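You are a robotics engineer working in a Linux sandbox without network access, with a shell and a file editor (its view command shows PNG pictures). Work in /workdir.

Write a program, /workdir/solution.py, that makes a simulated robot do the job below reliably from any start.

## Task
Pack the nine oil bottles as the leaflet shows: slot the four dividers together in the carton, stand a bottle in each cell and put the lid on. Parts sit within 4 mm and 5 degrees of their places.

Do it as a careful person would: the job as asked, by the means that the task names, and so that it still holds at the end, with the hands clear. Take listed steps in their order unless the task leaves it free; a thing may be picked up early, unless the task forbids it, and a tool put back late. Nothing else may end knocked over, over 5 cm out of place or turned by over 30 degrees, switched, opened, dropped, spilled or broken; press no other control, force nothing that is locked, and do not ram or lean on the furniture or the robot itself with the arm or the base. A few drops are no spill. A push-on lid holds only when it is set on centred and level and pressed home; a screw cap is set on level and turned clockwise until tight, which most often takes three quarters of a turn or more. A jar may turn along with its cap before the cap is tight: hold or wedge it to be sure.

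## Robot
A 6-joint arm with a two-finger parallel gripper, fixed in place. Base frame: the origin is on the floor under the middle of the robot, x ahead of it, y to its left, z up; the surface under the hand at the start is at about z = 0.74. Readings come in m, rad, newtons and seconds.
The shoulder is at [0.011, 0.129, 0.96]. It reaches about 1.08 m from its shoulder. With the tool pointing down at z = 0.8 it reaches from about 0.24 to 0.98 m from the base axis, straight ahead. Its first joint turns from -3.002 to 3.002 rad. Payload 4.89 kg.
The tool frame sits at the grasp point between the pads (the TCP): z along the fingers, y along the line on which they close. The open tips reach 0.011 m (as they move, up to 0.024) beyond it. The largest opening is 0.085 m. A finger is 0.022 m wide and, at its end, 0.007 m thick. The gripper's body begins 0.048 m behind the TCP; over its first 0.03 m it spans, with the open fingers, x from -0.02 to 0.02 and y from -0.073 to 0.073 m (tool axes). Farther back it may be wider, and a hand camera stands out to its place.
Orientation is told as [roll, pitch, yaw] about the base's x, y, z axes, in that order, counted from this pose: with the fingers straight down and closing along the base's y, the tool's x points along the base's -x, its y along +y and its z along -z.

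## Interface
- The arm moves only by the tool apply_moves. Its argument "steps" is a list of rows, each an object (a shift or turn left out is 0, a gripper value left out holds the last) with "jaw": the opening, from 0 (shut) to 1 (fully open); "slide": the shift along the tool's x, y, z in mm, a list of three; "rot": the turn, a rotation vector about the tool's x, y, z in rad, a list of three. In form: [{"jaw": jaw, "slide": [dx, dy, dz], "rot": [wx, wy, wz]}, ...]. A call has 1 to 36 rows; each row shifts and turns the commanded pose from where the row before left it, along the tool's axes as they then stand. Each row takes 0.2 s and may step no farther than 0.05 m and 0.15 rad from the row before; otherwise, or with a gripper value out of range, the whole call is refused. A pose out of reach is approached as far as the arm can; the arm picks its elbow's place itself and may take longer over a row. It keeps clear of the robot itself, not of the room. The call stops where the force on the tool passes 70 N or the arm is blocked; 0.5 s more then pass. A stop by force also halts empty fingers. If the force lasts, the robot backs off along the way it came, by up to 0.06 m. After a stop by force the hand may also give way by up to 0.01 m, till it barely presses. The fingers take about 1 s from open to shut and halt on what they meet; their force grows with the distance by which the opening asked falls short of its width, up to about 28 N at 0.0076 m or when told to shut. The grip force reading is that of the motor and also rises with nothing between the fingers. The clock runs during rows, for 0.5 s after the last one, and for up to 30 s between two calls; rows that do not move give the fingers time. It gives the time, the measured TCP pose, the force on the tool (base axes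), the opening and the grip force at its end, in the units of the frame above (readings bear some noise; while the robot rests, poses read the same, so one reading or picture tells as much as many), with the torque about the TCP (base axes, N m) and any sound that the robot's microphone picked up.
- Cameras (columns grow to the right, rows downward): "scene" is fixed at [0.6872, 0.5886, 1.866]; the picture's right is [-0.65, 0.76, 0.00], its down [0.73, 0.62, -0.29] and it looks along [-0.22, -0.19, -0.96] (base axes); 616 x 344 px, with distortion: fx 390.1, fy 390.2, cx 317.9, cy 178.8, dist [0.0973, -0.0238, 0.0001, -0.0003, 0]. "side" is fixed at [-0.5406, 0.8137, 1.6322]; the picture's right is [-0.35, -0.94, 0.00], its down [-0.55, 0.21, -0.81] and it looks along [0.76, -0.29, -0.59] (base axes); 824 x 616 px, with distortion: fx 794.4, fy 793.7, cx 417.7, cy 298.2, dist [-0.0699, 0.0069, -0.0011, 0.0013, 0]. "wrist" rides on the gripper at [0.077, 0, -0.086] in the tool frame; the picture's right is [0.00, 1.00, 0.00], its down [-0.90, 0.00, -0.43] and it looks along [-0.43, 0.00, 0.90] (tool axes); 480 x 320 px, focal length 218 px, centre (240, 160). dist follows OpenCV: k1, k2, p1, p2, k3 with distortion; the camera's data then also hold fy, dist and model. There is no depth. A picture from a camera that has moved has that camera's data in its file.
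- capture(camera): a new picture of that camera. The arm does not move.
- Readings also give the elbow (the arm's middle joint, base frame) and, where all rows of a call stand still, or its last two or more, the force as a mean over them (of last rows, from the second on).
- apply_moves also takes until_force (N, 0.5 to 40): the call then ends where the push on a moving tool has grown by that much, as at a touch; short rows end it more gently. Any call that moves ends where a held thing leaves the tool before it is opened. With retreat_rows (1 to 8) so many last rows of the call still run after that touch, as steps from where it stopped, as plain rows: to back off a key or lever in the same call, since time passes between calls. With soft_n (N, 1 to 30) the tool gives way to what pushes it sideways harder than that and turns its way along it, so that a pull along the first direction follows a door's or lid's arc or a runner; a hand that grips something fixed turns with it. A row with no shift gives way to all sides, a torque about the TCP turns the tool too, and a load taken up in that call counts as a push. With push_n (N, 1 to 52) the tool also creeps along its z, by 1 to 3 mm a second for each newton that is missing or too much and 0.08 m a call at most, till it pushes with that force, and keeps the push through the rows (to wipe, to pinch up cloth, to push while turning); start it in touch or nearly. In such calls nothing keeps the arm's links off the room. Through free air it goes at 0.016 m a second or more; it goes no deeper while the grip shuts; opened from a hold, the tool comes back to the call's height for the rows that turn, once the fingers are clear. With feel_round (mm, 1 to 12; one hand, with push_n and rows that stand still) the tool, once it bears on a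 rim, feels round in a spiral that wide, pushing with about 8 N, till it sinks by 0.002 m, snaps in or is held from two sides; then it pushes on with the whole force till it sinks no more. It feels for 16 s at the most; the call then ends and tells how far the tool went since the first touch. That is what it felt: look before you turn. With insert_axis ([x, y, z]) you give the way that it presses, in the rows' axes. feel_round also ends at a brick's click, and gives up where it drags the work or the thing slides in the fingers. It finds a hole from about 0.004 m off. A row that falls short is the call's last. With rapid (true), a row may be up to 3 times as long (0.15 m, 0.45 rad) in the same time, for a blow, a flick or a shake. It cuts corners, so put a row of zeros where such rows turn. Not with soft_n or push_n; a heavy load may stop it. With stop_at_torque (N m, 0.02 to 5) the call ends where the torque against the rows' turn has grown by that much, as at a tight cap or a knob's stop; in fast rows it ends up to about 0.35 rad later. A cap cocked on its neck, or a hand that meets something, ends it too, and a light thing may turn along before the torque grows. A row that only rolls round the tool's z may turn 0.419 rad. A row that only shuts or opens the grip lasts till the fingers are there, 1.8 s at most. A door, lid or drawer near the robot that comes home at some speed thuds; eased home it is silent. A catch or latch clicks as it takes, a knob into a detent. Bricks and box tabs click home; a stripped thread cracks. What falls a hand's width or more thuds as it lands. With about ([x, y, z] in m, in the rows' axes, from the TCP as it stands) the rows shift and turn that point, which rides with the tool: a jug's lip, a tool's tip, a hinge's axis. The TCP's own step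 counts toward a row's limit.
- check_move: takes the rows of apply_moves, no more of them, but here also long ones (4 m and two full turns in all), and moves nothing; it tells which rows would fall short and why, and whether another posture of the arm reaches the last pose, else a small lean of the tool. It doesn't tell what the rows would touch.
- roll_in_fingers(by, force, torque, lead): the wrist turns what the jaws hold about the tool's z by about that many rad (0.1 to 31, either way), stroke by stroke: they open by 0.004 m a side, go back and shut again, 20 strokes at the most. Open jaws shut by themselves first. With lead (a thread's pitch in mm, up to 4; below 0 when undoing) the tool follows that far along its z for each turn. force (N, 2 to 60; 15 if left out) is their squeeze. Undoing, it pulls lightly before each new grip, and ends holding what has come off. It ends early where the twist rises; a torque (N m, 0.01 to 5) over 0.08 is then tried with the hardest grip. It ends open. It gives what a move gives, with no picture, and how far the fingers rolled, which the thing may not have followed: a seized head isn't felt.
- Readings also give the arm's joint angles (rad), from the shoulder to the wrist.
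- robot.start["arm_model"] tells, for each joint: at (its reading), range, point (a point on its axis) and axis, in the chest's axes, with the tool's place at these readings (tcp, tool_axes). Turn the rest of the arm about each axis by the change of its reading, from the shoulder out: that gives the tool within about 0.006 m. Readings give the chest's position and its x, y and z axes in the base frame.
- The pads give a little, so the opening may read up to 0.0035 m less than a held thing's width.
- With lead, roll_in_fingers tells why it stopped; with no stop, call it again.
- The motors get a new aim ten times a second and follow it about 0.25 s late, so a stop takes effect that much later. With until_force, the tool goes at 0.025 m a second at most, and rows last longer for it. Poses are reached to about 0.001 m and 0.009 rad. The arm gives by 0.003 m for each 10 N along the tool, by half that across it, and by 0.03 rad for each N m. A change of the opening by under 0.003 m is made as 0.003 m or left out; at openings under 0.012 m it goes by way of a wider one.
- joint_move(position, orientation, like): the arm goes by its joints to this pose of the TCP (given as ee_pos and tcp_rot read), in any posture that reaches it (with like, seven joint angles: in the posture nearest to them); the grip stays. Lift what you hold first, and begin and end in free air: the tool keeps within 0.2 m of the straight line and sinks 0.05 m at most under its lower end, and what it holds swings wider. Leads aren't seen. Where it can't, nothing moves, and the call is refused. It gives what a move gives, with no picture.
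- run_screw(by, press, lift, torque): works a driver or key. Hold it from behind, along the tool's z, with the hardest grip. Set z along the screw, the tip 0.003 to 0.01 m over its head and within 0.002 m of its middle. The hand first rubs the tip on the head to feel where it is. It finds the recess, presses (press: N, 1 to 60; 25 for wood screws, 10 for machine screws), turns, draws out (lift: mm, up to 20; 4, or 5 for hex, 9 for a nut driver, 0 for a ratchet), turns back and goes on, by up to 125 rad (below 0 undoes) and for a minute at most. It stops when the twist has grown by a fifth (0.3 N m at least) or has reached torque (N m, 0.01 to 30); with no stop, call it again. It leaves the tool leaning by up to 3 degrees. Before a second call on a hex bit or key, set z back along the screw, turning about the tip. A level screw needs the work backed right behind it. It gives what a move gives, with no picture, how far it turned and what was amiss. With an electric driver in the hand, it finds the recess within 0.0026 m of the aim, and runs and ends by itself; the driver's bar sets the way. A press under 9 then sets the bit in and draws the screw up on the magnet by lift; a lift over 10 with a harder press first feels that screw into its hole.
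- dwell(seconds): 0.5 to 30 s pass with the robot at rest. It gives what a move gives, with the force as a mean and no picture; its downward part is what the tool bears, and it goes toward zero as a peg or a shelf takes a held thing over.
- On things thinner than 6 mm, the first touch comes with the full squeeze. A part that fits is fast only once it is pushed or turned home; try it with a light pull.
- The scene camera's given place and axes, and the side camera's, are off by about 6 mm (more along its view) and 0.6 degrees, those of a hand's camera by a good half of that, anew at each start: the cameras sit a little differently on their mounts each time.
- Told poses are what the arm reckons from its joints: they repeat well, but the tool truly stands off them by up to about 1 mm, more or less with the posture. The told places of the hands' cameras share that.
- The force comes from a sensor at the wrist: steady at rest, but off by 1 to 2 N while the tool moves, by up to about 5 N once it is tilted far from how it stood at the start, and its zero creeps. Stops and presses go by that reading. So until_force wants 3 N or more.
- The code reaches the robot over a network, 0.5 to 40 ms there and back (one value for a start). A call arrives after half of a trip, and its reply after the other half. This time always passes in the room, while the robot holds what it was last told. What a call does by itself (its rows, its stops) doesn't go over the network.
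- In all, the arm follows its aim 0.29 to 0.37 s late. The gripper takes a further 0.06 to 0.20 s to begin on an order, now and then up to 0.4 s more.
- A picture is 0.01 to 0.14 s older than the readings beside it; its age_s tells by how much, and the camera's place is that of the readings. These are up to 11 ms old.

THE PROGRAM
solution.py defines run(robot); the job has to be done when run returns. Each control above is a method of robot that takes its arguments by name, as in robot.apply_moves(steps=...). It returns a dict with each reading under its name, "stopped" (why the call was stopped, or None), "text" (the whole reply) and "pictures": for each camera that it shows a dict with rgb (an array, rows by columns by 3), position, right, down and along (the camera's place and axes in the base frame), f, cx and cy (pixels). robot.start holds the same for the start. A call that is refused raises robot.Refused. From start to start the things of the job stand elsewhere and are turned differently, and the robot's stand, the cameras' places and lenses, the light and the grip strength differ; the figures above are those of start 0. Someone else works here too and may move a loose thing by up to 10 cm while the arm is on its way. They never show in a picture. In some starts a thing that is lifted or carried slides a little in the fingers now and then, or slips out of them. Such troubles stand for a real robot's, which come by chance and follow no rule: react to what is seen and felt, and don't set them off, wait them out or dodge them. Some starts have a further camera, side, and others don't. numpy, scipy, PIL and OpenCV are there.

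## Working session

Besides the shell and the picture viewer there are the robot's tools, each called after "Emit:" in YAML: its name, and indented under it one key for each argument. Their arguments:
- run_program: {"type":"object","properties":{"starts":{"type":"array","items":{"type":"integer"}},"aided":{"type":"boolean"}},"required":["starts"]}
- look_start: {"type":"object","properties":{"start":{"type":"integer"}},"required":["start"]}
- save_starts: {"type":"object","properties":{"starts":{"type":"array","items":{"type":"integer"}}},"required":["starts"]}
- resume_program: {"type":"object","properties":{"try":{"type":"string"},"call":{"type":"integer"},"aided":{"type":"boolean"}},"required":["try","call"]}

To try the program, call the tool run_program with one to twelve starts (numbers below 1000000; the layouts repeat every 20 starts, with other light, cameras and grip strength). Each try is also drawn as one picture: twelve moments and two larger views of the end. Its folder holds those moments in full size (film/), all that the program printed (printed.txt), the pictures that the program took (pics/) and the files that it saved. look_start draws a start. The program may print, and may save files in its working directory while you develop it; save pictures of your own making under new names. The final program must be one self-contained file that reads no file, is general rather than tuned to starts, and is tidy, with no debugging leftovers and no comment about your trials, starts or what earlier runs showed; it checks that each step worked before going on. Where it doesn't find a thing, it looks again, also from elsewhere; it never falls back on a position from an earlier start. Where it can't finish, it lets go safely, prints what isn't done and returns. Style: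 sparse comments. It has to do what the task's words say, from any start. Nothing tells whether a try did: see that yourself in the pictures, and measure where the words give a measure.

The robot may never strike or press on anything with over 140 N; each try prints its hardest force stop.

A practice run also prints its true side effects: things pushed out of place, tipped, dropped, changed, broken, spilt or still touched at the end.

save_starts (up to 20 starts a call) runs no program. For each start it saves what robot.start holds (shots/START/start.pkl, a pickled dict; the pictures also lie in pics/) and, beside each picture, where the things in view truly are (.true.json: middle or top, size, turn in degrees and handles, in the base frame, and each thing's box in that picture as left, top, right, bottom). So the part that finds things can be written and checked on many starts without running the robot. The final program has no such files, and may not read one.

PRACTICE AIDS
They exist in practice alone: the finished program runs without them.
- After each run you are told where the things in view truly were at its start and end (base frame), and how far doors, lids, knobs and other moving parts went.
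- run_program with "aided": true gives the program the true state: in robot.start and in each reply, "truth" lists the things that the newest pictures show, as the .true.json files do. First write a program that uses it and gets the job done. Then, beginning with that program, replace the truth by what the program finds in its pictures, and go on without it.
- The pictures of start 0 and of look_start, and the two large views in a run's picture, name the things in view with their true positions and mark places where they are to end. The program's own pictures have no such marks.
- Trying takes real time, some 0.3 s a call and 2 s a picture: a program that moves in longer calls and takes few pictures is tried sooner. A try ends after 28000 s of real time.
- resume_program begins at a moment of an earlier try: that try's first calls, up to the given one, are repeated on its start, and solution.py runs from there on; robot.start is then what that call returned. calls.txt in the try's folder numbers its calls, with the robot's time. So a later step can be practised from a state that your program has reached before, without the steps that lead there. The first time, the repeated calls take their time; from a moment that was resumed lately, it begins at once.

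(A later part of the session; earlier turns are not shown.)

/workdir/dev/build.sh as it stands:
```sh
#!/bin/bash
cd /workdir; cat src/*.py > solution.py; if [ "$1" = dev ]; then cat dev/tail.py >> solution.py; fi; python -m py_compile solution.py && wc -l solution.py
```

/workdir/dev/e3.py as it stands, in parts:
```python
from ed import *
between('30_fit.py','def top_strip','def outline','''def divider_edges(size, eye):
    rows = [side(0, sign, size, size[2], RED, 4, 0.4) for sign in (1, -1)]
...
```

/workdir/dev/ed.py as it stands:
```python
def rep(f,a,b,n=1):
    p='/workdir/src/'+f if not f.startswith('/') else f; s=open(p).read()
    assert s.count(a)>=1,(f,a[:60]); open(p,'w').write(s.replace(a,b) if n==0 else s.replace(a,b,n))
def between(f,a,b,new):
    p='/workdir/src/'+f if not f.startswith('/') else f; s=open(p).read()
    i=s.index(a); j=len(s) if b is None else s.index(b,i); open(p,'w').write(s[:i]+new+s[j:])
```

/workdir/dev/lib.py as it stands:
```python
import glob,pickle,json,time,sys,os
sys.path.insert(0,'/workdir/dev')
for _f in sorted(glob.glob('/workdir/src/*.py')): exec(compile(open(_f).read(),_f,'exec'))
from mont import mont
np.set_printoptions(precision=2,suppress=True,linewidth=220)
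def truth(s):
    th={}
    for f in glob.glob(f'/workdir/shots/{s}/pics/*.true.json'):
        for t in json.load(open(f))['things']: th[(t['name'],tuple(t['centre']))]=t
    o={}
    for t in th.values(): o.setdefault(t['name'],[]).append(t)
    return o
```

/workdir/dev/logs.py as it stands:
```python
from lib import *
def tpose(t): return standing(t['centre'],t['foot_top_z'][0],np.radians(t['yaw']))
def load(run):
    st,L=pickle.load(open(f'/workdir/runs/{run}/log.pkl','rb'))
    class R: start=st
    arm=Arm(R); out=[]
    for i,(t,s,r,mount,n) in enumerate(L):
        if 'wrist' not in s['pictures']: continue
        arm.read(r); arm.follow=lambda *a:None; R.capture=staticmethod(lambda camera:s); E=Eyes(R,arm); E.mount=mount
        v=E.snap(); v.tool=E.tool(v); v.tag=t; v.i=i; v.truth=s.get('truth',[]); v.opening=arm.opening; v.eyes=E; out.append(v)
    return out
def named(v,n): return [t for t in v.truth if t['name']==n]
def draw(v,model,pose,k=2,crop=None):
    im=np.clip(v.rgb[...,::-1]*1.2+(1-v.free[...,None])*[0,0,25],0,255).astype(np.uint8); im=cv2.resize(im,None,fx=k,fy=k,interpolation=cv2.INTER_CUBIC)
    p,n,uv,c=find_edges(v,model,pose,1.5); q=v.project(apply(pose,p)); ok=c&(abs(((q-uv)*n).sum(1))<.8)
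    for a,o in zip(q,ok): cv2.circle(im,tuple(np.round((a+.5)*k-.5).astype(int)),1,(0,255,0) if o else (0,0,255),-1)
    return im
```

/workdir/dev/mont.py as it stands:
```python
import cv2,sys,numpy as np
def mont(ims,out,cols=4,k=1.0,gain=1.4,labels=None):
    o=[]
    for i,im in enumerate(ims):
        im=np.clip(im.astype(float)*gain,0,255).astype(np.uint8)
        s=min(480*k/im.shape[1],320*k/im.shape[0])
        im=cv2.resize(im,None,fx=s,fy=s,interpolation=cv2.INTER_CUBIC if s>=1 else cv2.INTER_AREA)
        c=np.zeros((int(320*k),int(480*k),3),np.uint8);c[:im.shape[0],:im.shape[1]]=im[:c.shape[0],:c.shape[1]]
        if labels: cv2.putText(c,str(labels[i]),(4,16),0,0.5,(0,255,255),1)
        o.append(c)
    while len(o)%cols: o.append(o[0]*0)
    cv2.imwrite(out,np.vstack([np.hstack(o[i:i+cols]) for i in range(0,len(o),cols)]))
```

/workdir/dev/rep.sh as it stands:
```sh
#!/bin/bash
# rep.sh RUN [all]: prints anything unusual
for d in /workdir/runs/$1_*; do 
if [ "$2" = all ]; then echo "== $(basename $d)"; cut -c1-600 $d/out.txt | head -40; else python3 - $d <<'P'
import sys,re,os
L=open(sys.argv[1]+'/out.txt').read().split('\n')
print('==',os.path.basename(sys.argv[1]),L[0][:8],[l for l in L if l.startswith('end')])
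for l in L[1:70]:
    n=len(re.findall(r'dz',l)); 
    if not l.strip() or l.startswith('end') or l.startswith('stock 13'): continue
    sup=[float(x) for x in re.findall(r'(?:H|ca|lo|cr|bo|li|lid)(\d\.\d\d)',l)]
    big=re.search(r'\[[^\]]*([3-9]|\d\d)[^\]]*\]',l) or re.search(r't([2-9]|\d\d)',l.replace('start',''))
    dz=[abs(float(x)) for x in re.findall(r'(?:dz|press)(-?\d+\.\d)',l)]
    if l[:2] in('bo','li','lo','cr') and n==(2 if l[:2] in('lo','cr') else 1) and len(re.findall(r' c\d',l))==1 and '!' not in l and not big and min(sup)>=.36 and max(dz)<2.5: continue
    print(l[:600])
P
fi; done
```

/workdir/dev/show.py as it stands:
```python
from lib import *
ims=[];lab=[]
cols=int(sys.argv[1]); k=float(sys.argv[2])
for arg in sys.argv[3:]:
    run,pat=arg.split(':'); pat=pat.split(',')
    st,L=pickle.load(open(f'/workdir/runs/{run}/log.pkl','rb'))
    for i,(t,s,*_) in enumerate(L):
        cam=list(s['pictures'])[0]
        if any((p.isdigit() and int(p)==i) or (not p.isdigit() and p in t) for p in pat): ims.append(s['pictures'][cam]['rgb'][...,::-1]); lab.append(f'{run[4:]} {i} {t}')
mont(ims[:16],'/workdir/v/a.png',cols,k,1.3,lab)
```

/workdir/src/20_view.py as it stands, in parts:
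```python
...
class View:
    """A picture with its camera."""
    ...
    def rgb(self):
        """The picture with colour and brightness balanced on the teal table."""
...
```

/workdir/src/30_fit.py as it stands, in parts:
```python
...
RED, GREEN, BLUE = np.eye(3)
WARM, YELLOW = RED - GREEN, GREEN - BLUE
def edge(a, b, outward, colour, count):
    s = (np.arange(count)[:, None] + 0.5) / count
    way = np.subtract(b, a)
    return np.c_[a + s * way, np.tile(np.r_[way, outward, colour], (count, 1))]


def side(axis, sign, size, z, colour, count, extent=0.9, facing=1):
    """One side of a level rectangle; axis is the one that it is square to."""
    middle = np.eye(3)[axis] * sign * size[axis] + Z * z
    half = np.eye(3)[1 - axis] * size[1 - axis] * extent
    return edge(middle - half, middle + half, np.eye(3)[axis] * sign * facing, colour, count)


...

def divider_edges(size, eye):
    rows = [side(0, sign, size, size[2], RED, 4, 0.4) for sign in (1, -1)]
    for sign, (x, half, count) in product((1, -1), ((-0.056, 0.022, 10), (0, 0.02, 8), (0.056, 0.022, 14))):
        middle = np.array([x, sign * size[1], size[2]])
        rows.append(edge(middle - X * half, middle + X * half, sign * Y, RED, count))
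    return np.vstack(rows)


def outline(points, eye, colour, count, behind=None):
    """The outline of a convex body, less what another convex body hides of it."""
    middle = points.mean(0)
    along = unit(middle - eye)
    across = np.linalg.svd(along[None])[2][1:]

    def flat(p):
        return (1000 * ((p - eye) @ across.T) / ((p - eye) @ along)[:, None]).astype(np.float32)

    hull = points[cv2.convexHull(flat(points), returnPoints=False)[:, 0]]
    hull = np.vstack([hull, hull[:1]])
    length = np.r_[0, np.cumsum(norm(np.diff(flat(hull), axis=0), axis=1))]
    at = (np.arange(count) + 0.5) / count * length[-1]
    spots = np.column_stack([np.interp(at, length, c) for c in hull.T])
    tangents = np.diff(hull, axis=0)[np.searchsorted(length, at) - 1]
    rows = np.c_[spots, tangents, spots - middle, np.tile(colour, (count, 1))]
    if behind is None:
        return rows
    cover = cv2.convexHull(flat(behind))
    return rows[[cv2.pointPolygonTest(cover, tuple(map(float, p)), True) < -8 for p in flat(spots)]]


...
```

View /workdir/v/a.png

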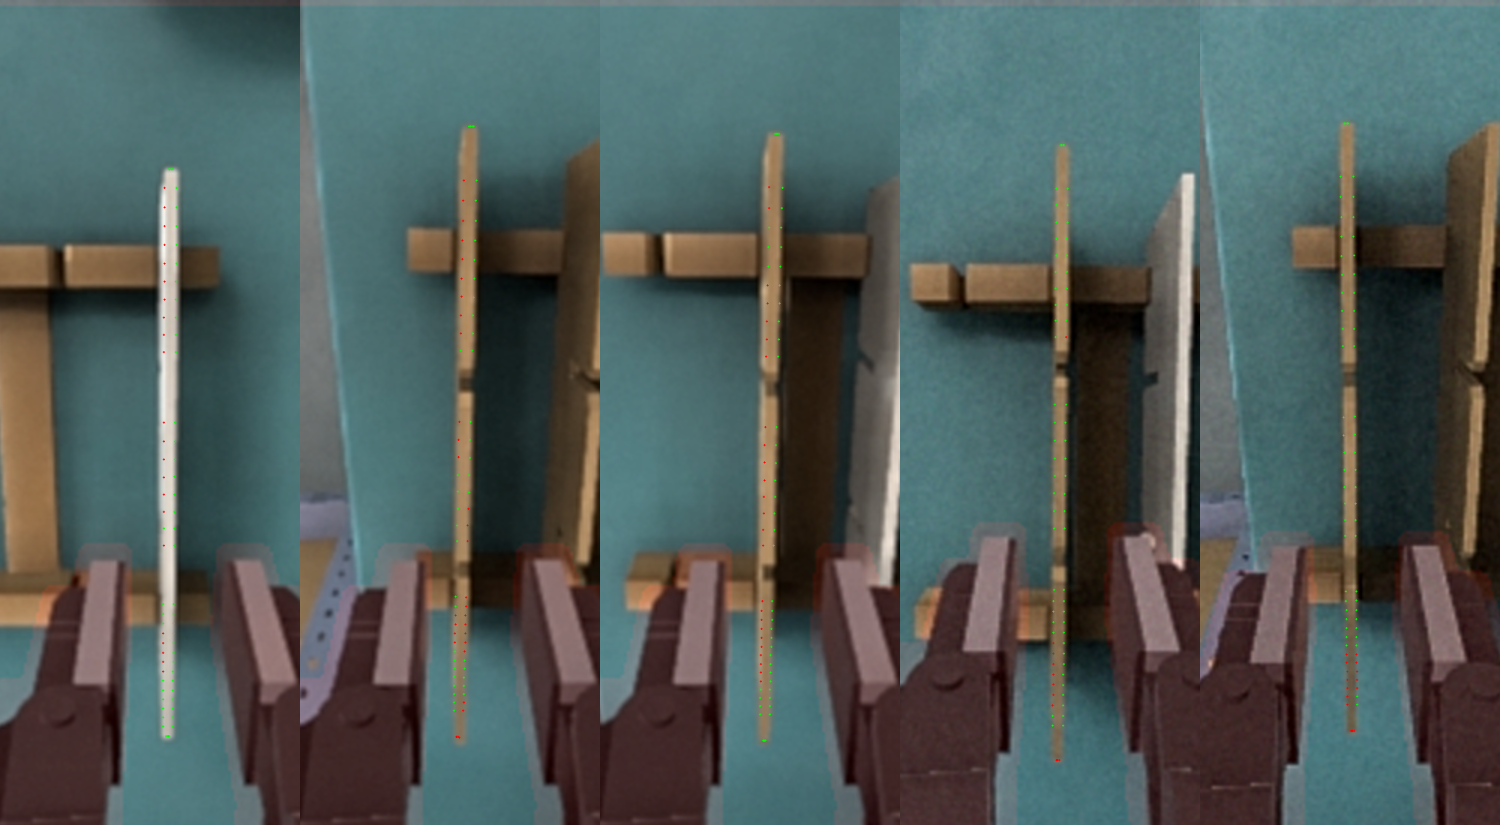

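```bash
cd /workdir/dev; python - <<'E'
from ed import *
rep('30_fit.py','middle = np.array([x, sign * size[1], size[2]])','middle = np.array([x, sign * size[1], 0 if 0 < sign * eye[1] - size[1] < 0.01 else size[2]])')
E
python t19.py 014 015
```

```text
False [0.59 0.78 0.95 1.  ]
True [0.41 0.59 0.73 0.84]
['39 16 0.59', '20 11 0.62', '50 25 0.72', '58 25 0.74', '58 20 0.79']
```

View /workdir/v/a.png

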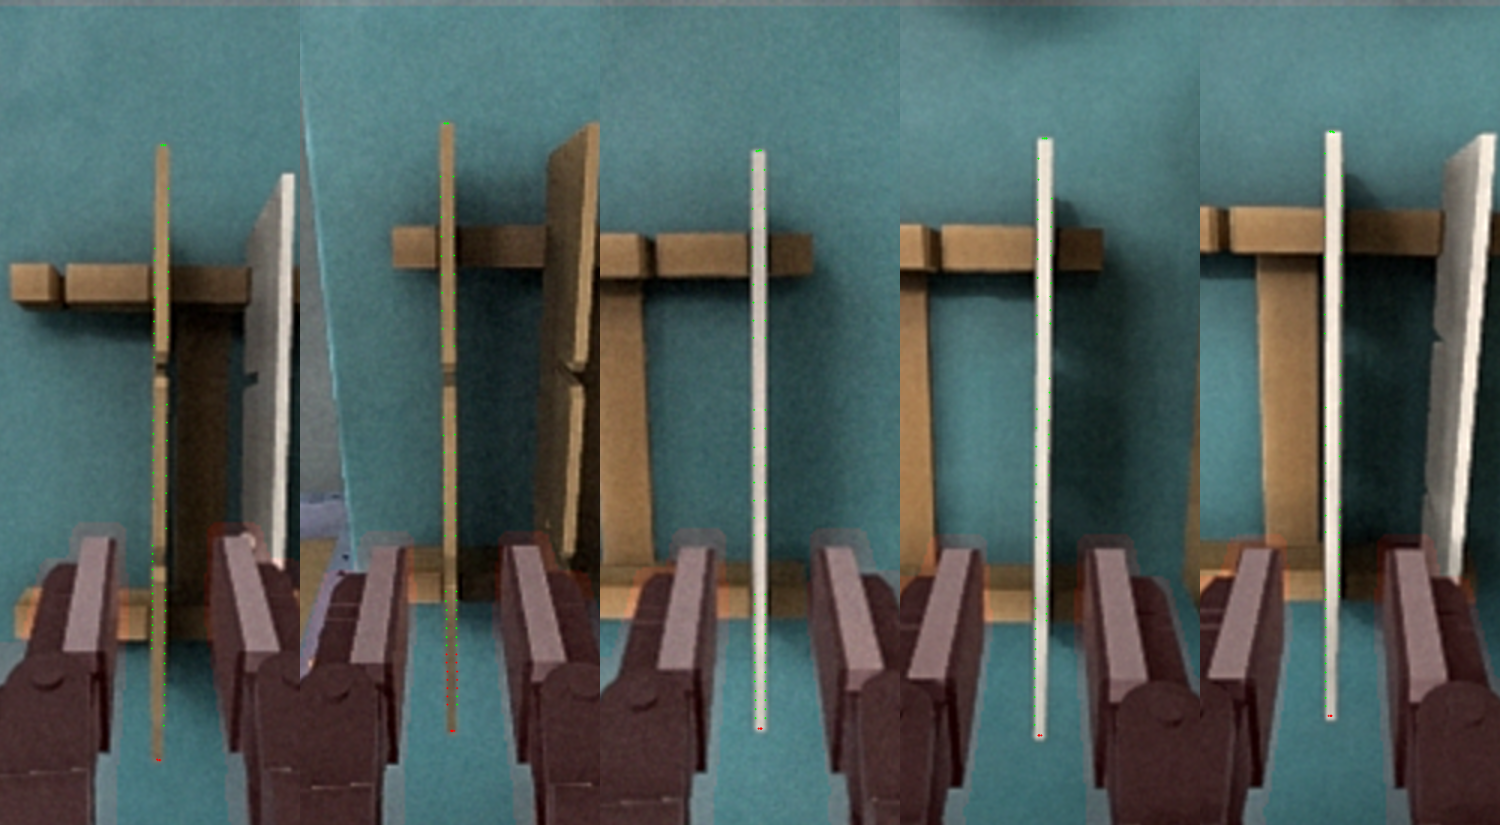

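```bash
cd /workdir/dev; python - <<'E'
from ed import *
between('30_fit.py','def divider_edges','def outline','''def divider_edges(size, eye):
    colour = RED + WARM / 2
    rows = [side(0, sign, size, size[2], colour, 4, 0.4) for sign in (1, -1)]
    for sign, (x, half, count) in product((1, -1), ((-0.056, 0.022, 10), (0, 0.02, 8), (0.056, 0.022, 14))):
        grazing = 0 < sign * eye[1] - size[1] < 0.01
        middle = np.array([x, sign * size[1], 0 if grazing else size[2]])
        rows.append(edge(middle - X * half, middle + X * half, sign * Y, colour, count))
    return np.vstack(rows)


''')
E
python t19.py 014 015; cd ..; dev/build.sh dev
```

```text
False [0.59 0.79 0.93 1.  ]
True [0.41 0.69 0.81 0.87]
['39 16 0.59', '50 25 0.72', '58 25 0.74', '48 21 0.78', '58 20 0.79']
1374 solution.py
```

Emit:
run_program:
  starts: [54,65,67,68,69,70,71,72,73,74]
  aided: true

```text
start 54: the program ran to its end; ended at 873 s after 458 calls; force stops 0; side effects: none; picture: runs/016_start54/film.png
truly, at the start (base frame, m): bottle carton middle [0.699, 0.504, 0.776], turned 147.0 degrees; long divider middle [0.741, 0.176, 0.778], turned -57.0 degrees; cross divider middle [0.798, 0.213, 0.778], turned -57.0 degrees; long divider middle [0.77, 0.195, 0.778], turned -57.0 degrees; cross divider middle [0.827, 0.232, 0.778], turned -57.0 degrees; oil bottle middle [0.54, 0.594, 0.794], turned 41.0 degrees; oil bottle middle [0.397, 0.546, 0.794], turned -69.0 degrees; oil bottle middle [0.607, 0.772, 0.794], turned -176.0 degrees; oil bottle middle [0.582, 0.348, 0.794], turned -134.0 degrees; oil bottle middle [0.446, 0.614, 0.794], turned 47.0 degrees; oil bottle middle [0.399, 0.711, 0.794], turned -33.0 degrees; oil bottle middle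 [0.65, 0.689, 0.794], turned -8.0 degrees; oil bottle middle [0.602, 0.627, 0.794], turned 52.0 degrees; oil bottle middle [0.498, 0.692, 0.794], turned 138.0 degrees; carton lid middle [0.931, 0.364, 0.789], turned 138.0 degrees
truly, at the end (base frame, m): bottle carton middle [0.699, 0.504, 0.776], turned 148.0 degrees; long divider middle [0.685, 0.48, 0.776], turned 148.0 degrees; cross divider middle [0.677, 0.518, 0.776], turned -122.0 degrees; long divider middle [0.714, 0.527, 0.776], turned 148.0 degrees; cross divider middle [0.722, 0.489, 0.776], turned -122.0 degrees; oil bottle middle [0.654, 0.532, 0.798], turned 3.0 degrees; oil bottle middle [0.67, 0.457, 0.798], turned -118.0 degrees; oil bottle middle [0.776, 0.52, 0.798], turned 166.0 degrees; oil bottle middle [0.624, 0.487, 0.798], turned -153.0 degrees; oil bottle middle [0.716, 0.428, 0.798], turned 17.0 degrees; oil bottle middle [0.699, 0.503, 0.798], turned -88.0 degrees; oil bottle middle [0.729, 0.55, 0.798], turned -46.0 degrees; oil bottle middle [0.683, 0.579, 0.798], turned 0.0 degrees; oil bottle middle [0.747, 0.474, 0.798], turned 111.0 degrees; carton lid middle [0.7, 0.504, 0.835], turned 148.0 degrees; divider stand middle [0.784, 0.204, 0.752], turned -57.0 degrees
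Done: the dividers and the nine bottles are in the carton, and the lid is on.

start 65: the program ran to its end; ended at 761 s after 449 calls; force stops 0; side effects: none; picture: runs/016_start65/film.png
truly, at the start (base frame, m): bottle carton middle [0.592, 0.341, 0.776], turned -108.0 degrees; long divider middle [0.75, 0.061, 0.778], turned -18.0 degrees; cross divider middle [0.771, 0.126, 0.778], turned -18.0 degrees; long divider middle [0.761, 0.093, 0.778], turned -18.0 degrees; cross divider middle [0.782, 0.158, 0.778], turned -18.0 degrees; oil bottle middle [0.431, 0.487, 0.794], turned 172.0 degrees; oil bottle middle [0.346, 0.605, 0.794], turned 30.0 degrees; oil bottle middle [0.379, 0.396, 0.794], turned -176.0 degrees; oil bottle middle [0.48, 0.572, 0.794], turned -13.0 degrees; oil bottle middle [0.618, 0.592, 0.794], turned 45.0 degrees; oil bottle middle [0.539, 0.652, 0.794], turned 166.0 degrees; oil bottle middle [0.73, 0.458, 0.794], turned -116.0 degrees; oil bottle middle [0.563, 0.793, 0.794], turned 75.0 degrees; oil bottle middle [0.237, 0.608, 0.794], turned 99.0 degrees; carton lid middle [0.966, 0.274, 0.789], turned -118.0 degrees
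truly, at the end (base frame, m): bottle carton middle [0.592, 0.345, 0.776], turned -108.0 degrees; long divider middle [0.566, 0.354, 0.776], turned 72.0 degrees; cross divider middle [0.601, 0.371, 0.776], turned 161.0 degrees; long divider middle [0.618, 0.337, 0.776], turned -108.0 degrees; cross divider middle [0.584, 0.319, 0.776], turned 162.0 degrees; oil bottle middle [0.574, 0.292, 0.798], turned 135.0 degrees; oil bottle middle [0.628, 0.275, 0.798], turned -9.0 degrees; oil bottle middle [0.592, 0.345, 0.798], turned -48.0 degrees; oil bottle middle [0.608, 0.397, 0.798], turned 6.0 degrees; oil bottle middle [0.556, 0.414, 0.798], turned 123.0 degrees; oil bottle middle [0.644, 0.328, 0.798], turned -116.0 degrees; oil bottle middle [0.66, 0.38, 0.798], turned 49.0 degrees; oil bottle middle [0.539, 0.362, 0.798], turned 48.0 degrees; carton lid middle [0.591, 0.344, 0.835], turned 72.0 degrees; divider stand middle [0.766, 0.109, 0.752], turned -18.0 degrees
Done: the dividers and the nine bottles are in the carton, and the lid is on.

start 67: the program ran to its end; ended at 948 s after 484 calls; force stops 0; side effects: none; picture: runs/016_start67/film.png
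truly, at the start (base frame, m): bottle carton middle [0.652, 0.341, 0.776], turned 141.0 degrees; long divider middle [0.668, 0.082, 0.778], turned -45.0 degrees; cross divider middle [0.716, 0.13, 0.778], turned -45.0 degrees; long divider middle [0.692, 0.106, 0.778], turned -45.0 degrees; cross divider middle [0.74, 0.155, 0.778], turned -45.0 degrees; oil bottle middle [0.409, 0.398, 0.794], turned 149.0 degrees; oil bottle middle [0.332, 0.464, 0.794], turned -123.0 degrees; oil bottle middle [0.504, 0.271, 0.794], turned 105.0 degrees; oil bottle middle [0.627, 0.597, 0.794], turned 44.0 degrees; oil bottle middle [0.511, 0.511, 0.794], turned 9.0 degrees; oil bottle middle [0.752, 0.497, 0.794], turned 37.0 degrees; oil bottle middle [0.383, 0.529, 0.794], turned -169.0 degrees; oil bottle middle [0.352, 0.618, 0.794], turned -147.0 degrees; oil bottle middle [0.536, 0.641, 0.794], turned -95.0 degrees; carton lid middle [0.916, 0.211, 0.789], turned -55.0 degrees
truly, at the end (base frame, m): bottle carton middle [0.651, 0.342, 0.776], turned 141.0 degrees; long divider middle [0.634, 0.32, 0.776], turned 141.0 degrees; cross divider middle [0.63, 0.359, 0.776], turned -129.0 degrees; long divider middle [0.669, 0.363, 0.776], turned 141.0 degrees; cross divider middle [0.673, 0.325, 0.776], turned -129.0 degrees; oil bottle middle [0.617, 0.298, 0.798], turned 104.0 degrees; oil bottle middle [0.659, 0.265, 0.798], turned -159.0 degrees; oil bottle middle [0.574, 0.333, 0.798], turned 78.0 degrees; oil bottle middle [0.685, 0.384, 0.798], turned 1.0 degrees; oil bottle middle [0.651, 0.342, 0.798], turned -38.0 degrees; oil bottle middle [0.728, 0.349, 0.798], turned 29.0 degrees; oil bottle middle [0.609, 0.376, 0.798], turned 135.0 degrees; oil bottle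 middle [0.694, 0.306, 0.798], turned 174.0 degrees; oil bottle middle [0.643, 0.418, 0.798], turned -153.0 degrees; carton lid middle [0.65, 0.341, 0.835], turned -38.0 degrees; divider stand middle [0.704, 0.119, 0.752], turned -45.0 degrees
Done: the dividers and the nine bottles are in the carton, and the lid is on.

start 68: the program ran to its end; ended at 894 s after 459 calls; force stops 0; side effects: none; picture: runs/016_start68/film.png
truly, at the start (base frame, m): bottle carton middle [0.699, 0.34, 0.776], turned -42.0 degrees; long divider middle [0.706, 0.059, 0.778], turned -59.0 degrees; cross divider middle [0.765, 0.094, 0.778], turned -59.0 degrees; long divider middle [0.735, 0.076, 0.778], turned -59.0 degrees; cross divider middle [0.794, 0.111, 0.778], turned -59.0 degrees; oil bottle middle [0.773, 0.493, 0.794], turned 22.0 degrees; oil bottle middle [0.286, 0.564, 0.794], turned -53.0 degrees; oil bottle middle [0.553, 0.478, 0.794], turned 163.0 degrees; oil bottle middle [0.399, 0.413, 0.794], turned -23.0 degrees; oil bottle middle [0.615, 0.219, 0.794], turned -51.0 degrees; oil bottle middle [0.526, 0.265, 0.794], turned 134.0 degrees; oil bottle middle [0.532, 0.692, 0.794], turned -176.0 degrees; oil bottle middle [0.568, 0.612, 0.794], turned 5.0 degrees; oil bottle middle [0.346, 0.659, 0.794], turned 81.0 degrees; carton lid middle [1.029, 0.199, 0.789], turned 20.0 degrees; divider stand middle [0.75, 0.085, 0.752], turned -59.0 degrees
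truly, at the end (base frame, m): bottle carton middle [0.697, 0.341, 0.776], turned -42.0 degrees; long divider middle [0.679, 0.321, 0.776], turned 138.0 degrees; cross divider middle [0.677, 0.36, 0.776], turned 47.0 degrees; long divider middle [0.716, 0.362, 0.776], turned 137.0 degrees; cross divider middle [0.717, 0.324, 0.776], turned -132.0 degrees; oil bottle middle [0.775, 0.345, 0.798], turned 13.0 degrees; oil bottle middle [0.658, 0.378, 0.798], turned -132.0 degrees; oil bottle middle [0.698, 0.34, 0.798], turned 119.0 degrees; oil bottle middle [0.62, 0.337, 0.798], turned -72.0 degrees; oil bottle middle [0.702, 0.263, 0.798], turned -50.0 degrees; oil bottle middle [0.66, 0.3, 0.798], turned 103.0 degrees; oil bottle middle [0.735, 0.381, 0.798], turned 129.0 degrees; oil bottle middle [0.695, 0.418, 0.798], turned -54.0 degrees; oil bottle middle [0.739, 0.305, 0.798], turned 39.0 degrees; carton lid middle [0.698, 0.34, 0.835], turned -43.0 degrees; divider stand middle [0.747, 0.083, 0.752], turned -61.0 degrees
Done: the dividers and the nine bottles are in the carton, and the lid is on.

start 69: the program ran to its end; ended at 741 s after 442 calls; force stops 0; side effects: none; picture: runs/016_start69/film.png
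truly, at the start (base frame, m): bottle carton middle [0.657, 0.401, 0.776], turned -75.0 degrees; long divider middle [0.753, 0.099, 0.778], turned -24.0 degrees; cross divider middle [0.78, 0.162, 0.778], turned -24.0 degrees; long divider middle [0.766, 0.13, 0.778], turned -24.0 degrees; cross divider middle [0.793, 0.193, 0.778], turned -24.0 degrees; oil bottle middle [0.49, 0.338, 0.794], turned -145.0 degrees; oil bottle middle [0.5, 0.499, 0.794], turned -95.0 degrees; oil bottle middle [0.316, 0.572, 0.794], turned 135.0 degrees; oil bottle middle [0.744, 0.556, 0.794], turned -150.0 degrees; oil bottle middle [0.416, 0.424, 0.794], turned -155.0 degrees; oil bottle middle [0.509, 0.602, 0.794], turned 60.0 degrees; oil bottle middle [0.34, 0.477, 0.794], turned -173.0 degrees; oil bottle middle [0.366, 0.728, 0.794], turned -85.0 degrees; oil bottle middle [0.404, 0.559, 0.794], turned 43.0 degrees; carton lid middle [1.011, 0.344, 0.789], turned 169.0 degrees; divider stand middle [0.773, 0.146, 0.752], turned -24.0 degrees
truly, at the end (base frame, m): bottle carton middle [0.658, 0.404, 0.776], turned -75.0 degrees; long divider middle [0.632, 0.397, 0.776], turned 104.0 degrees; cross divider middle [0.652, 0.431, 0.776], turned -165.0 degrees; long divider middle [0.685, 0.411, 0.776], turned 104.0 degrees; cross divider middle [0.665, 0.378, 0.776], turned 15.0 degrees; oil bottle middle [0.619, 0.337, 0.798], turned -137.0 degrees; oil bottle middle [0.645, 0.459, 0.798], turned -105.0 degrees; oil bottle middle [0.672, 0.351, 0.798], turned 114.0 degrees; oil bottle middle [0.698, 0.47, 0.798], turned -153.0 degrees; oil bottle middle [0.605, 0.39, 0.798], turned -155.0 degrees; oil bottle middle [0.725, 0.365, 0.798], turned 46.0 degrees; oil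 bottle middle [0.591, 0.443, 0.798], turned 168.0 degrees; oil bottle middle [0.711, 0.418, 0.798], turned -105.0 degrees; oil bottle middle [0.659, 0.403, 0.798], turned 34.0 degrees; carton lid middle [0.658, 0.404, 0.835], turned 105.0 degrees; divider stand middle [0.773, 0.146, 0.752], turned -23.0 degrees
Done: the dividers and the nine bottles are in the carton, and the lid is on.

start 70: the program ran to its end; ended at 864 s after 454 calls; force stops 0; side effects: none; picture: runs/016_start70/film.png
truly, at the start (base frame, m): bottle carton middle [0.647, 0.407, 0.776], turned 69.0 degrees; long divider middle [0.669, 0.084, 0.778], turned -48.0 degrees; cross divider middle [0.72, 0.129, 0.778], turned -48.0 degrees; long divider middle [0.694, 0.106, 0.778], turned -48.0 degrees; cross divider middle [0.745, 0.151, 0.778], turned -48.0 degrees; oil bottle middle [0.439, 0.742, 0.794], turned 146.0 degrees; oil bottle middle [0.317, 0.781, 0.794], turned -49.0 degrees; oil bottle middle [0.369, 0.515, 0.794], turned 102.0 degrees; oil bottle middle [0.261, 0.553, 0.794], turned 63.0 degrees; oil bottle middle [0.467, 0.34, 0.794], turned -96.0 degrees; oil bottle middle [0.505, 0.623, 0.794], turned -82.0 degrees; oil bottle middle [0.581, 0.578, 0.794], turned -171.0 degrees; oil bottle middle [0.341, 0.662, 0.794], turned -20.0 degrees; oil bottle middle [0.414, 0.413, 0.794], turned 168.0 degrees; carton lid middle [0.94, 0.327, 0.789], turned 16.0 degrees
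truly, at the end (base frame, m): bottle carton middle [0.647, 0.411, 0.776], turned 69.0 degrees; long divider middle [0.622, 0.422, 0.776], turned 69.0 degrees; cross divider middle [0.658, 0.437, 0.776], turned 158.0 degrees; long divider middle [0.673, 0.402, 0.776], turned 69.0 degrees; cross divider middle [0.637, 0.386, 0.776], turned 159.0 degrees; oil bottle middle [0.719, 0.443, 0.798], turned 119.0 degrees; oil bottle middle [0.666, 0.462, 0.798], turned -115.0 degrees; oil bottle middle [0.678, 0.34, 0.798], turned 67.0 degrees; oil bottle middle [0.596, 0.432, 0.798], turned 3.0 degrees; oil bottle middle [0.576, 0.379, 0.798], turned -132.0 degrees; oil bottle middle [0.616, 0.483, 0.798], turned -128.0 degrees; oil bottle middle [0.698, 0.392, 0.798], turned 173.0 degrees; oil bottle middle [0.646, 0.411, 0.798], turned -80.0 degrees; oil bottle middle [0.627, 0.359, 0.798], turned 123.0 degrees; carton lid middle [0.646, 0.413, 0.835], turned 69.0 degrees; divider stand middle [0.707, 0.117, 0.752], turned -49.0 degrees
Done: the dividers and the nine bottles are in the carton, and the lid is on.

start 71: the program ran to its end; ended at 737 s after 444 calls; force stops 0; side effects: none; picture: runs/016_start71/film.png
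truly, at the start (base frame, m): bottle carton middle [0.619, 0.539, 0.776], turned -140.0 degrees; long divider middle [0.735, 0.096, 0.778], turned -47.0 degrees; cross divider middle [0.785, 0.143, 0.778], turned -47.0 degrees; long divider middle [0.76, 0.12, 0.778], turned -47.0 degrees; cross divider middle [0.81, 0.166, 0.778], turned -47.0 degrees; oil bottle middle [0.638, 0.273, 0.794], turned -161.0 degrees; oil bottle middle [0.417, 0.67, 0.794], turned 53.0 degrees; oil bottle middle [0.344, 0.756, 0.794], turned 121.0 degrees; oil bottle middle [0.796, 0.481, 0.794], turned -145.0 degrees; oil bottle middle [0.353, 0.605, 0.794], turned 62.0 degrees; oil bottle middle [0.478, 0.761, 0.794], turned 171.0 degrees; oil bottle middle [0.395, 0.502, 0.794], turned -31.0 degrees; oil bottle middle [0.51, 0.845, 0.794], turned 120.0 degrees; oil bottle middle [0.225, 0.64, 0.794], turned -170.0 degrees; carton lid middle [0.882, 0.322, 0.789], turned -20.0 degrees
truly, at the end (base frame, m): bottle carton middle [0.62, 0.541, 0.776], turned -140.0 degrees; long divider middle [0.603, 0.563, 0.776], turned -140.0 degrees; cross divider middle [0.642, 0.559, 0.776], turned 130.0 degrees; long divider middle [0.639, 0.521, 0.776], turned -140.0 degrees; cross divider middle [0.6, 0.523, 0.776], turned 130.0 degrees; oil bottle middle [0.58, 0.506, 0.798], turned -113.0 degrees; oil bottle middle [0.621, 0.542, 0.798], turned 63.0 degrees; oil bottle middle [0.585, 0.583, 0.798], turned 101.0 degrees; oil bottle middle [0.662, 0.576, 0.798], turned -107.0 degrees; oil bottle middle [0.657, 0.499, 0.798], turned 66.0 degrees; oil bottle middle [0.698, 0.535, 0.798], turned 178.0 degrees; oil bottle middle [0.614, 0.463, 0.798], turned -19.0 degrees; oil bottle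 middle [0.628, 0.619, 0.798], turned 106.0 degrees; oil bottle middle [0.543, 0.548, 0.798], turned 159.0 degrees; carton lid middle [0.621, 0.541, 0.835], turned -140.0 degrees; leaflet middle [0.88, 0.686, 0.873], turned -45.0 degrees
Done: the dividers and the nine bottles are in the carton, and the lid is on.

start 72: the program ran to its end; ended at 33 s after 20 calls; force stops 0; side effects: none; picture: runs/016_start72/film.png
truly, at the start (base frame, m): bottle carton middle [0.724, 0.6, 0.776], turned -132.0 degrees; long divider middle [0.722, 0.176, 0.778], turned -41.0 degrees; cross divider middle [0.767, 0.227, 0.778], turned -41.0 degrees; long divider middle [0.744, 0.201, 0.778], turned -41.0 degrees; cross divider middle [0.789, 0.253, 0.778], turned -41.0 degrees; oil bottle middle [0.608, 0.329, 0.794], turned -82.0 degrees; oil bottle middle [0.547, 0.602, 0.794], turned -45.0 degrees; oil bottle middle [0.325, 0.888, 0.794], turned 180.0 degrees; oil bottle middle [0.374, 0.658, 0.794], turned -176.0 degrees; oil bottle middle [0.383, 0.802, 0.794], turned -161.0 degrees; oil bottle middle [0.468, 0.58, 0.794], turned 86.0 degrees; oil bottle middle [0.681, 0.426, 0.794], turned -108.0 degrees; oil bottle middle [0.292, 0.721, 0.794], turned -22.0 degrees; oil bottle middle [0.593, 0.804, 0.794], turned 7.0 degrees; carton lid middle [0.897, 0.389, 0.789], turned 74.0 degrees
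truly, at the end (base frame, m): bottle carton middle [0.724, 0.6, 0.776], turned -132.0 degrees; long divider middle [0.722, 0.176, 0.778], turned -41.0 degrees; cross divider middle [0.767, 0.227, 0.778], turned -41.0 degrees; long divider middle [0.744, 0.201, 0.778], turned -41.0 degrees; cross divider middle [0.789, 0.253, 0.778], turned -41.0 degrees; oil bottle middle [0.608, 0.329, 0.794], turned -82.0 degrees; oil bottle middle [0.547, 0.602, 0.794], turned -45.0 degrees; oil bottle middle [0.325, 0.888, 0.794], turned 180.0 degrees; oil bottle middle [0.374, 0.658, 0.794], turned -176.0 degrees; oil bottle middle [0.383, 0.802, 0.794], turned -161.0 degrees; oil bottle middle [0.468, 0.58, 0.794], turned 86.0 degrees; oil bottle middle [0.681, 0.426, 0.794], turned -108.0 degrees; oil bottle middle [0.292, 0.721, 0.794], turned -22.0 degrees; oil bottle middle [0.593, 0.804, 0.794], turned 7.0 degrees; carton lid middle [0.897, 0.389, 0.789], turned 74.0 degrees
Stopped: the carton was not found. Not packed: 2 x long divider, 2 x cross divider, 9 x bottle, 1 x lid

start 73: the program ran to its end; ended at 789 s after 508 calls; force stops 0; side effects: none; picture: runs/016_start73/film.png
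truly, at the start (base frame, m): bottle carton middle [0.674, 0.476, 0.776], turned -53.0 degrees; long divider middle [0.686, 0.178, 0.778], turned -39.0 degrees; cross divider middle [0.729, 0.23, 0.778], turned -39.0 degrees; long divider middle [0.708, 0.204, 0.778], turned -39.0 degrees; cross divider middle [0.751, 0.257, 0.778], turned -39.0 degrees; oil bottle middle [0.478, 0.425, 0.794], turned -131.0 degrees; oil bottle middle [0.273, 0.729, 0.794], turned 127.0 degrees; oil bottle middle [0.337, 0.681, 0.794], turned 111.0 degrees; oil bottle middle [0.546, 0.312, 0.794], turned 107.0 degrees; oil bottle middle [0.476, 0.671, 0.794], turned 54.0 degrees; oil bottle middle [0.495, 0.749, 0.794], turned -40.0 degrees; oil bottle middle [0.475, 0.554, 0.794], turned 131.0 degrees; oil bottle middle [0.37, 0.489, 0.794], turned 74.0 degrees; oil bottle middle [0.597, 0.634, 0.794], turned -82.0 degrees; carton lid middle [0.973, 0.325, 0.789], turned -44.0 degrees
truly, at the end (base frame, m): bottle carton middle [0.674, 0.483, 0.776], turned -54.0 degrees; long divider middle [0.652, 0.467, 0.776], turned -54.0 degrees; cross divider middle [0.657, 0.505, 0.776], turned 36.0 degrees; long divider middle [0.696, 0.5, 0.776], turned 126.0 degrees; cross divider middle [0.69, 0.462, 0.776], turned -143.0 degrees; oil bottle middle [0.673, 0.483, 0.798], turned -110.0 degrees; oil bottle middle [0.719, 0.516, 0.798], turned 134.0 degrees; oil bottle middle [0.641, 0.527, 0.798], turned 86.0 degrees; oil bottle middle [0.663, 0.406, 0.798], turned 109.0 degrees; oil bottle middle [0.751, 0.471, 0.798], turned 30.0 degrees; oil bottle middle [0.684, 0.559, 0.798], turned -59.0 degrees; oil bottle middle [0.706, 0.439, 0.798], turned 112.0 degrees; oil bottle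 middle [0.597, 0.494, 0.798], turned 59.0 degrees; oil bottle middle [0.55, 0.7, 0.763], turned -145.0 degrees; carton lid middle [0.973, 0.325, 0.789], turned -44.0 degrees
Stopped: no bottle was found. Not packed: 1 x bottle, 1 x lid

start 74: the program ran to its end; ended at 899 s after 458 calls; force stops 0; side effects: none; picture: runs/016_start74/film.png
truly, at the start (base frame, m): bottle carton middle [0.699, 0.504, 0.776], turned 147.0 degrees; long divider middle [0.741, 0.176, 0.778], turned -57.0 degrees; cross divider middle [0.798, 0.213, 0.778], turned -57.0 degrees; long divider middle [0.77, 0.195, 0.778], turned -57.0 degrees; cross divider middle [0.827, 0.232, 0.778], turned -57.0 degrees; oil bottle middle [0.54, 0.594, 0.794], turned 41.0 degrees; oil bottle middle [0.397, 0.546, 0.794], turned -69.0 degrees; oil bottle middle [0.607, 0.772, 0.794], turned -176.0 degrees; oil bottle middle [0.582, 0.348, 0.794], turned -134.0 degrees; oil bottle middle [0.446, 0.614, 0.794], turned 47.0 degrees; oil bottle middle [0.399, 0.711, 0.794], turned -33.0 degrees; oil bottle middle [0.65, 0.689, 0.794], turned -8.0 degrees; oil bottle middle [0.602, 0.627, 0.794], turned 52.0 degrees; oil bottle middle [0.498, 0.692, 0.794], turned 138.0 degrees; carton lid middle [0.931, 0.364, 0.789], turned 138.0 degrees; divider stand middle [0.784, 0.204, 0.752], turned -57.0 degrees
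truly, at the end (base frame, m): bottle carton middle [0.697, 0.505, 0.776], turned 147.0 degrees; long divider middle [0.682, 0.483, 0.776], turned 147.0 degrees; cross divider middle [0.675, 0.521, 0.776], turned -123.0 degrees; long divider middle [0.712, 0.528, 0.776], turned 147.0 degrees; cross divider middle [0.72, 0.491, 0.776], turned -123.0 degrees; oil bottle middle [0.651, 0.536, 0.798], turned -11.0 degrees; oil bottle middle [0.667, 0.46, 0.798], turned -119.0 degrees; oil bottle middle [0.773, 0.521, 0.798], turned 165.0 degrees; oil bottle middle [0.621, 0.49, 0.798], turned -156.0 degrees; oil bottle middle [0.714, 0.431, 0.798], turned 22.0 degrees; oil bottle middle [0.697, 0.505, 0.798], turned -87.0 degrees; oil bottle middle [0.727, 0.552, 0.798], turned -46.0 degrees; oil bottle middle [0.682, 0.582, 0.798], turned 3.0 degrees; oil bottle middle [0.744, 0.475, 0.798], turned 115.0 degrees; carton lid middle [0.697, 0.506, 0.835], turned 147.0 degrees; divider stand middle [0.784, 0.204, 0.752], turned -57.0 degrees
Done: the dividers and the nine bottles are in the carton, and the lid is on.
```

```bash
cd /workdir; dev/rep.sh 016 | cut -c1-400
```

```text
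== 016_start54 cal0.89  ['end 873.1 cpu 13']
lo1@15/72 c0.1/5 lo1.00[0 0 1] lo0.82[0 0 1] H[1 0 1] H[ 0 -1  3]t1 ca0.93[ 0 -1  1] dz2.3 H[1 0 1]t1 ca0.90[0 0 1] dz0.5 press-0.3 
cr2@20/112 c0.1/5 cr1.00[0 1 1] cr0.93[0 1 1] H[1 0 1] H[0 1 2] ca0.85[-1 -1  1] dz0.4 H[0 0 7] ca0.95[-1  0  1] dz7.2 press-0.3 
cr3@25/151 c0.0/10 cr1.00[1 0 1] cr0.96[1 0 1] H[0 0 1] H[-1  0  1] ca0.94[-1  0  1] dz0.1 H[-1  0  1] ca0.72[0 0 0] dz3.2 press-0.3 
bo6@40/240 c0.2/20 bo0.94[0 0 1] bo0.94[0 1 1] H0.82[0 0 0] H0.84d[  0   0 -11][0 0 0]t1 ca0.90[-1 -1  1] dz-0.3 ca0.96[ 0 -1  1] bo1.00[0 0 1] 
li13@76/431 c0.7/35 li0.88[0 0 0] li0.84[0 0 0] H0.79[0 0 0] H0.85[ 0  0 -1] dz-3.1 lid0.89 True 
== 016_start65 cal0.87  ['end 761.2 cpu 11']
lo1@15/71 c0.1/5 lo0.91[ 0 -1  0] lo0.81[ 0 -1  1] H[-1  0 -1] H[ 0  1 -1] ca0.74[0 0 0] dz-0.5 H[0 0 6]t3 ca0.84[1 0 0] dz6.2 press-0.3 
bo5@35/214 c0.2/20 bo0.92[ 1  0 -1] bo0.94[ 1  0 -1] H0.82[ 0 -1  0] H0.86d[ 0  0 -3][ 1 -1 -1] ca1.00[0 1 0] dz5.4 ca1.00[0 1 0] bo1.00[0 1 0] 
== 016_start67 cal0.91  ['end 948.4 cpu 14']
bo4@31/192 c0.0/20 bo1.00[0 0 0] bo0.85[1 0 0] H0.31d[-1  0  3]a2[2 0 1] H0.79d[0 0 3]a2[1 0 1]t2 ca0.83[ 0  1 -1] dz1.5 ca1.00[ 0  0 -1] bo1.00[0 1 0] 
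bo6@41/243 c0.2/20 bo1.00[0 0 0] bo0.94[0 1 0] H0.91[0 0 0] H0.83d[ 1  0 -5][ 0  1 -1] ca1.00[0 0 0] dz-0.6 ca0.90[-1  1  0] bo1.00[0 0 0] 
li13@77/433 c0.4/15 li0.93[0 0 0] li0.81[1 0 0]   <call 444 STOP stopped in row 11: the held thing left the tool; the commanded pose is now the measured one [0.9145, 0.2116, 0.9383] 0.0 [] >
  FAILED the lid slipped out of the fingers pic 79 call 444
== 016_start68 cal0.88  ['end 893.6 cpu 14']
bo11@66/375 c0.2/20 bo1.00[ 0 -1 -1] bo0.74[ 0 -1 -1] H0.81[ 1 -1  0] H0.92[ 1 -1 -2] ca0.81[ 0 -1  0] dz-2.6 ca0.88[ 0 -1  0] bo0.87[0 0 0] 
== 016_start69 cal0.85  ['end 741.3 cpu 10']
lo0@10/33 c0.1/5 lo0.80[ 0 -1  0] lo0.91[-1 -1  1] H[ 0 -1  0] H[0 0 5]t2 ca0.67[-1 -1  0] dz4.1 H[0 0 0] ca0.74[-1 -1  0] dz0.0 press-0.0 
cr3@25/148 c0.0/10 cr1.00[0 0 0] cr1.00[0 0 1] H[ 1 -1  0] H[ 1 -1  6]t1 ca0.75[-1  0 -1] dz6.0 H[ 0 -1  0]t1 ca0.95[-1  0  0] dz0.7 press-0.3 
== 016_start70 cal0.93  ['end 864.3 cpu 12']
lo1@15/71 c0.1/5 lo0.99[0 0 0] lo0.95[-1  0  0] H[-1  0 -1] H[0 0 5]t4 ca0.76[ 0 -1  0] dz4.7 H[0 0 0]t2 ca0.81[0 0 0] dz0.3 press-0.3 
== 016_start71 cal0.92  ['end 737.3 cpu 11']
cr3@25/149 c0.0/10 cr1.00[0 0 0] cr0.97[0 0 0] H[ 0  0 -1] H[0 0 6]t1 ca0.99[ 0  0 -1] dz5.7 H[0 0 7]t1 ca0.88[0 0 0] dz6.8 press-0.4 
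bo5@35/215 c0.2/20 bo0.98[ 0  0 -1] bo0.87[ 0  0 -1] H0.76[ 1  0 -2] H0.68[ 0  0 -1] ca1.00[0 0 0] dz5.4 ca1.00[ 0  0 -1] bo1.00[0 0 0] 
bo7@45/265 c0.0/20 bo1.00[ 0 -1 -1] bo0.85[ 0 -1 -1] H0.82[ 1  0 -1] H0.54[ 0 -1  0] ca1.00[0 0 0] dz5.6 ca1.00[1 0 0] bo1.00[0 1 0] 
bo10@60/340 c0.0/20 bo1.00[ 0 -1 -1] bo0.84[ 0 -1 -1] H0.81d[-1  0 -4][ 0 -1 -2] H0.94d[-1  0 -4][ 1  0 -2] ca0.96[0 0 0] dz-1.6 ca1.00[0 0 0] bo1.00[0 0 0] 
== 016_start72  ['end 33.4 cpu 2']
== 016_start73 cal0.90  ['end 789.0 cpu 15']
lo1@15/72 c0.1/5 lo1.00[0 0 0] lo0.85[-1 -1  0] H[-1  0  0] H[0 0 0] ca0.74[ 1 -2 -1] dz0.3 H[0 0 5]t3 ca0.74[ 3  0 -1] dz5.0 press0.1 
cr2@20/112 c0.1/5 cr1.00[0 0 0] cr0.97[0 0 0] H[-1 -1 -1] H[-1  1 -1] ca1.00[ 0 -1  0] dz-0.1 H[-1  0  0] ca0.95[ 0  0 -1] dz5.1 press0.0 
bo5@35/214 c0.0/20 bo1.00[ 0  0 -1] bo0.96[ 0  0 -1]   <call 224 STOP stopped in row 12: the held thing left the tool; the commanded pose is now the measured one [0.5957, 0.6307, 0.9694] 0.0 [] >
  FAILED the bottle slipped out of the fingers pic 37 call 224
stock 5 
bo6@43/255 c0.2/20 bo1.00[ 0  0 -1] bo0.92[ 1 -1 -1] H0.71[ 0 -2 -2]t1 H0.72[ 1 -1 -3] ca1.00[ 1  1 -1] dz-1.6 ca0.96[ 0  0 -1] bo1.00[ 0  1 -1] 
bo12@73/405 survey {'li': 1} 
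  FAILED no bottle was found pic 79 call 423
stock 12 
bo12@80/426 survey {'li': 1} 
  FAILED no bottle was found pic 86 call 444
stock 12 
bo12@87/447 survey {'li': 1} 
  FAILED no bottle was found pic 93 call 465
stock 12 
bo12@94/468 survey {'li': 1} 
  FAILED no bottle was found pic 100 call 486
stock 12 
bo12@101/489 survey {'li': 1} 
  FAILED no bottle was found pic 107 call 507
== 016_start74 cal0.92  ['end 898.8 cpu 14']
lo0@10/33 c0.1/5 lo0.80[-1  0  1] lo0.82[-1  0  1] H[0 0 1] H[0 0 3]t1 ca0.73[-1  0  0] dz0.7 H[-1  0  1] ca0.65[0 0 1] dz0.2 press-0.9 
lo1@15/72 c0.1/5 lo1.00[-1  0  1] lo0.86[-1  0  1] H[-1  0  0] H[0 0 6]t2 ca0.94[0 0 0] dz4.5 H[0 0 1] ca0.81[1 0 0] dz0.3 press-0.5 
cr2@20/112 c0.1/5 cr1.00[-1  0  1] cr0.84[-1  0  1] H[0 1 0] H[1 0 0] ca0.91[0 0 0] dz6.6 H[0 0 0] ca0.95[0 0 0] dz0.1 press-0.8 
li13@76/431 c0.7/35 li0.83[ 1 -1  1] li0.76[ 0 -1  0] H0.76[ 1  0 -1] H0.56d[-1  0 -3][0 0 1]t2 dz-0.1 lid1.00 True 
```

```bash
cd /workdir/dev; python show.py 3 1 016_start72:0,1,2,3,4,5; cat ../runs/016_start72/out.txt | cut -c1-600; python - <<'E'
from lib import *
st,L=pickle.load(open('/workdir/runs/016_start72/log.pkl','rb'))
a=cv2.imread('/workdir/v/a.png'); s=st['pictures']['scene']['rgb'][...,::-1]
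b=np.zeros((344,a.shape[1],3),np.uint8); b[:,:616]=s; b[:,616:1232]=np.clip(View(st['pictures']['scene']).rgb[...,::-1],0,255)
cv2.imwrite('/workdir/v/a.png',np.vstack([a,b]))
E
```

```text
end 33.4 cpu 2
```

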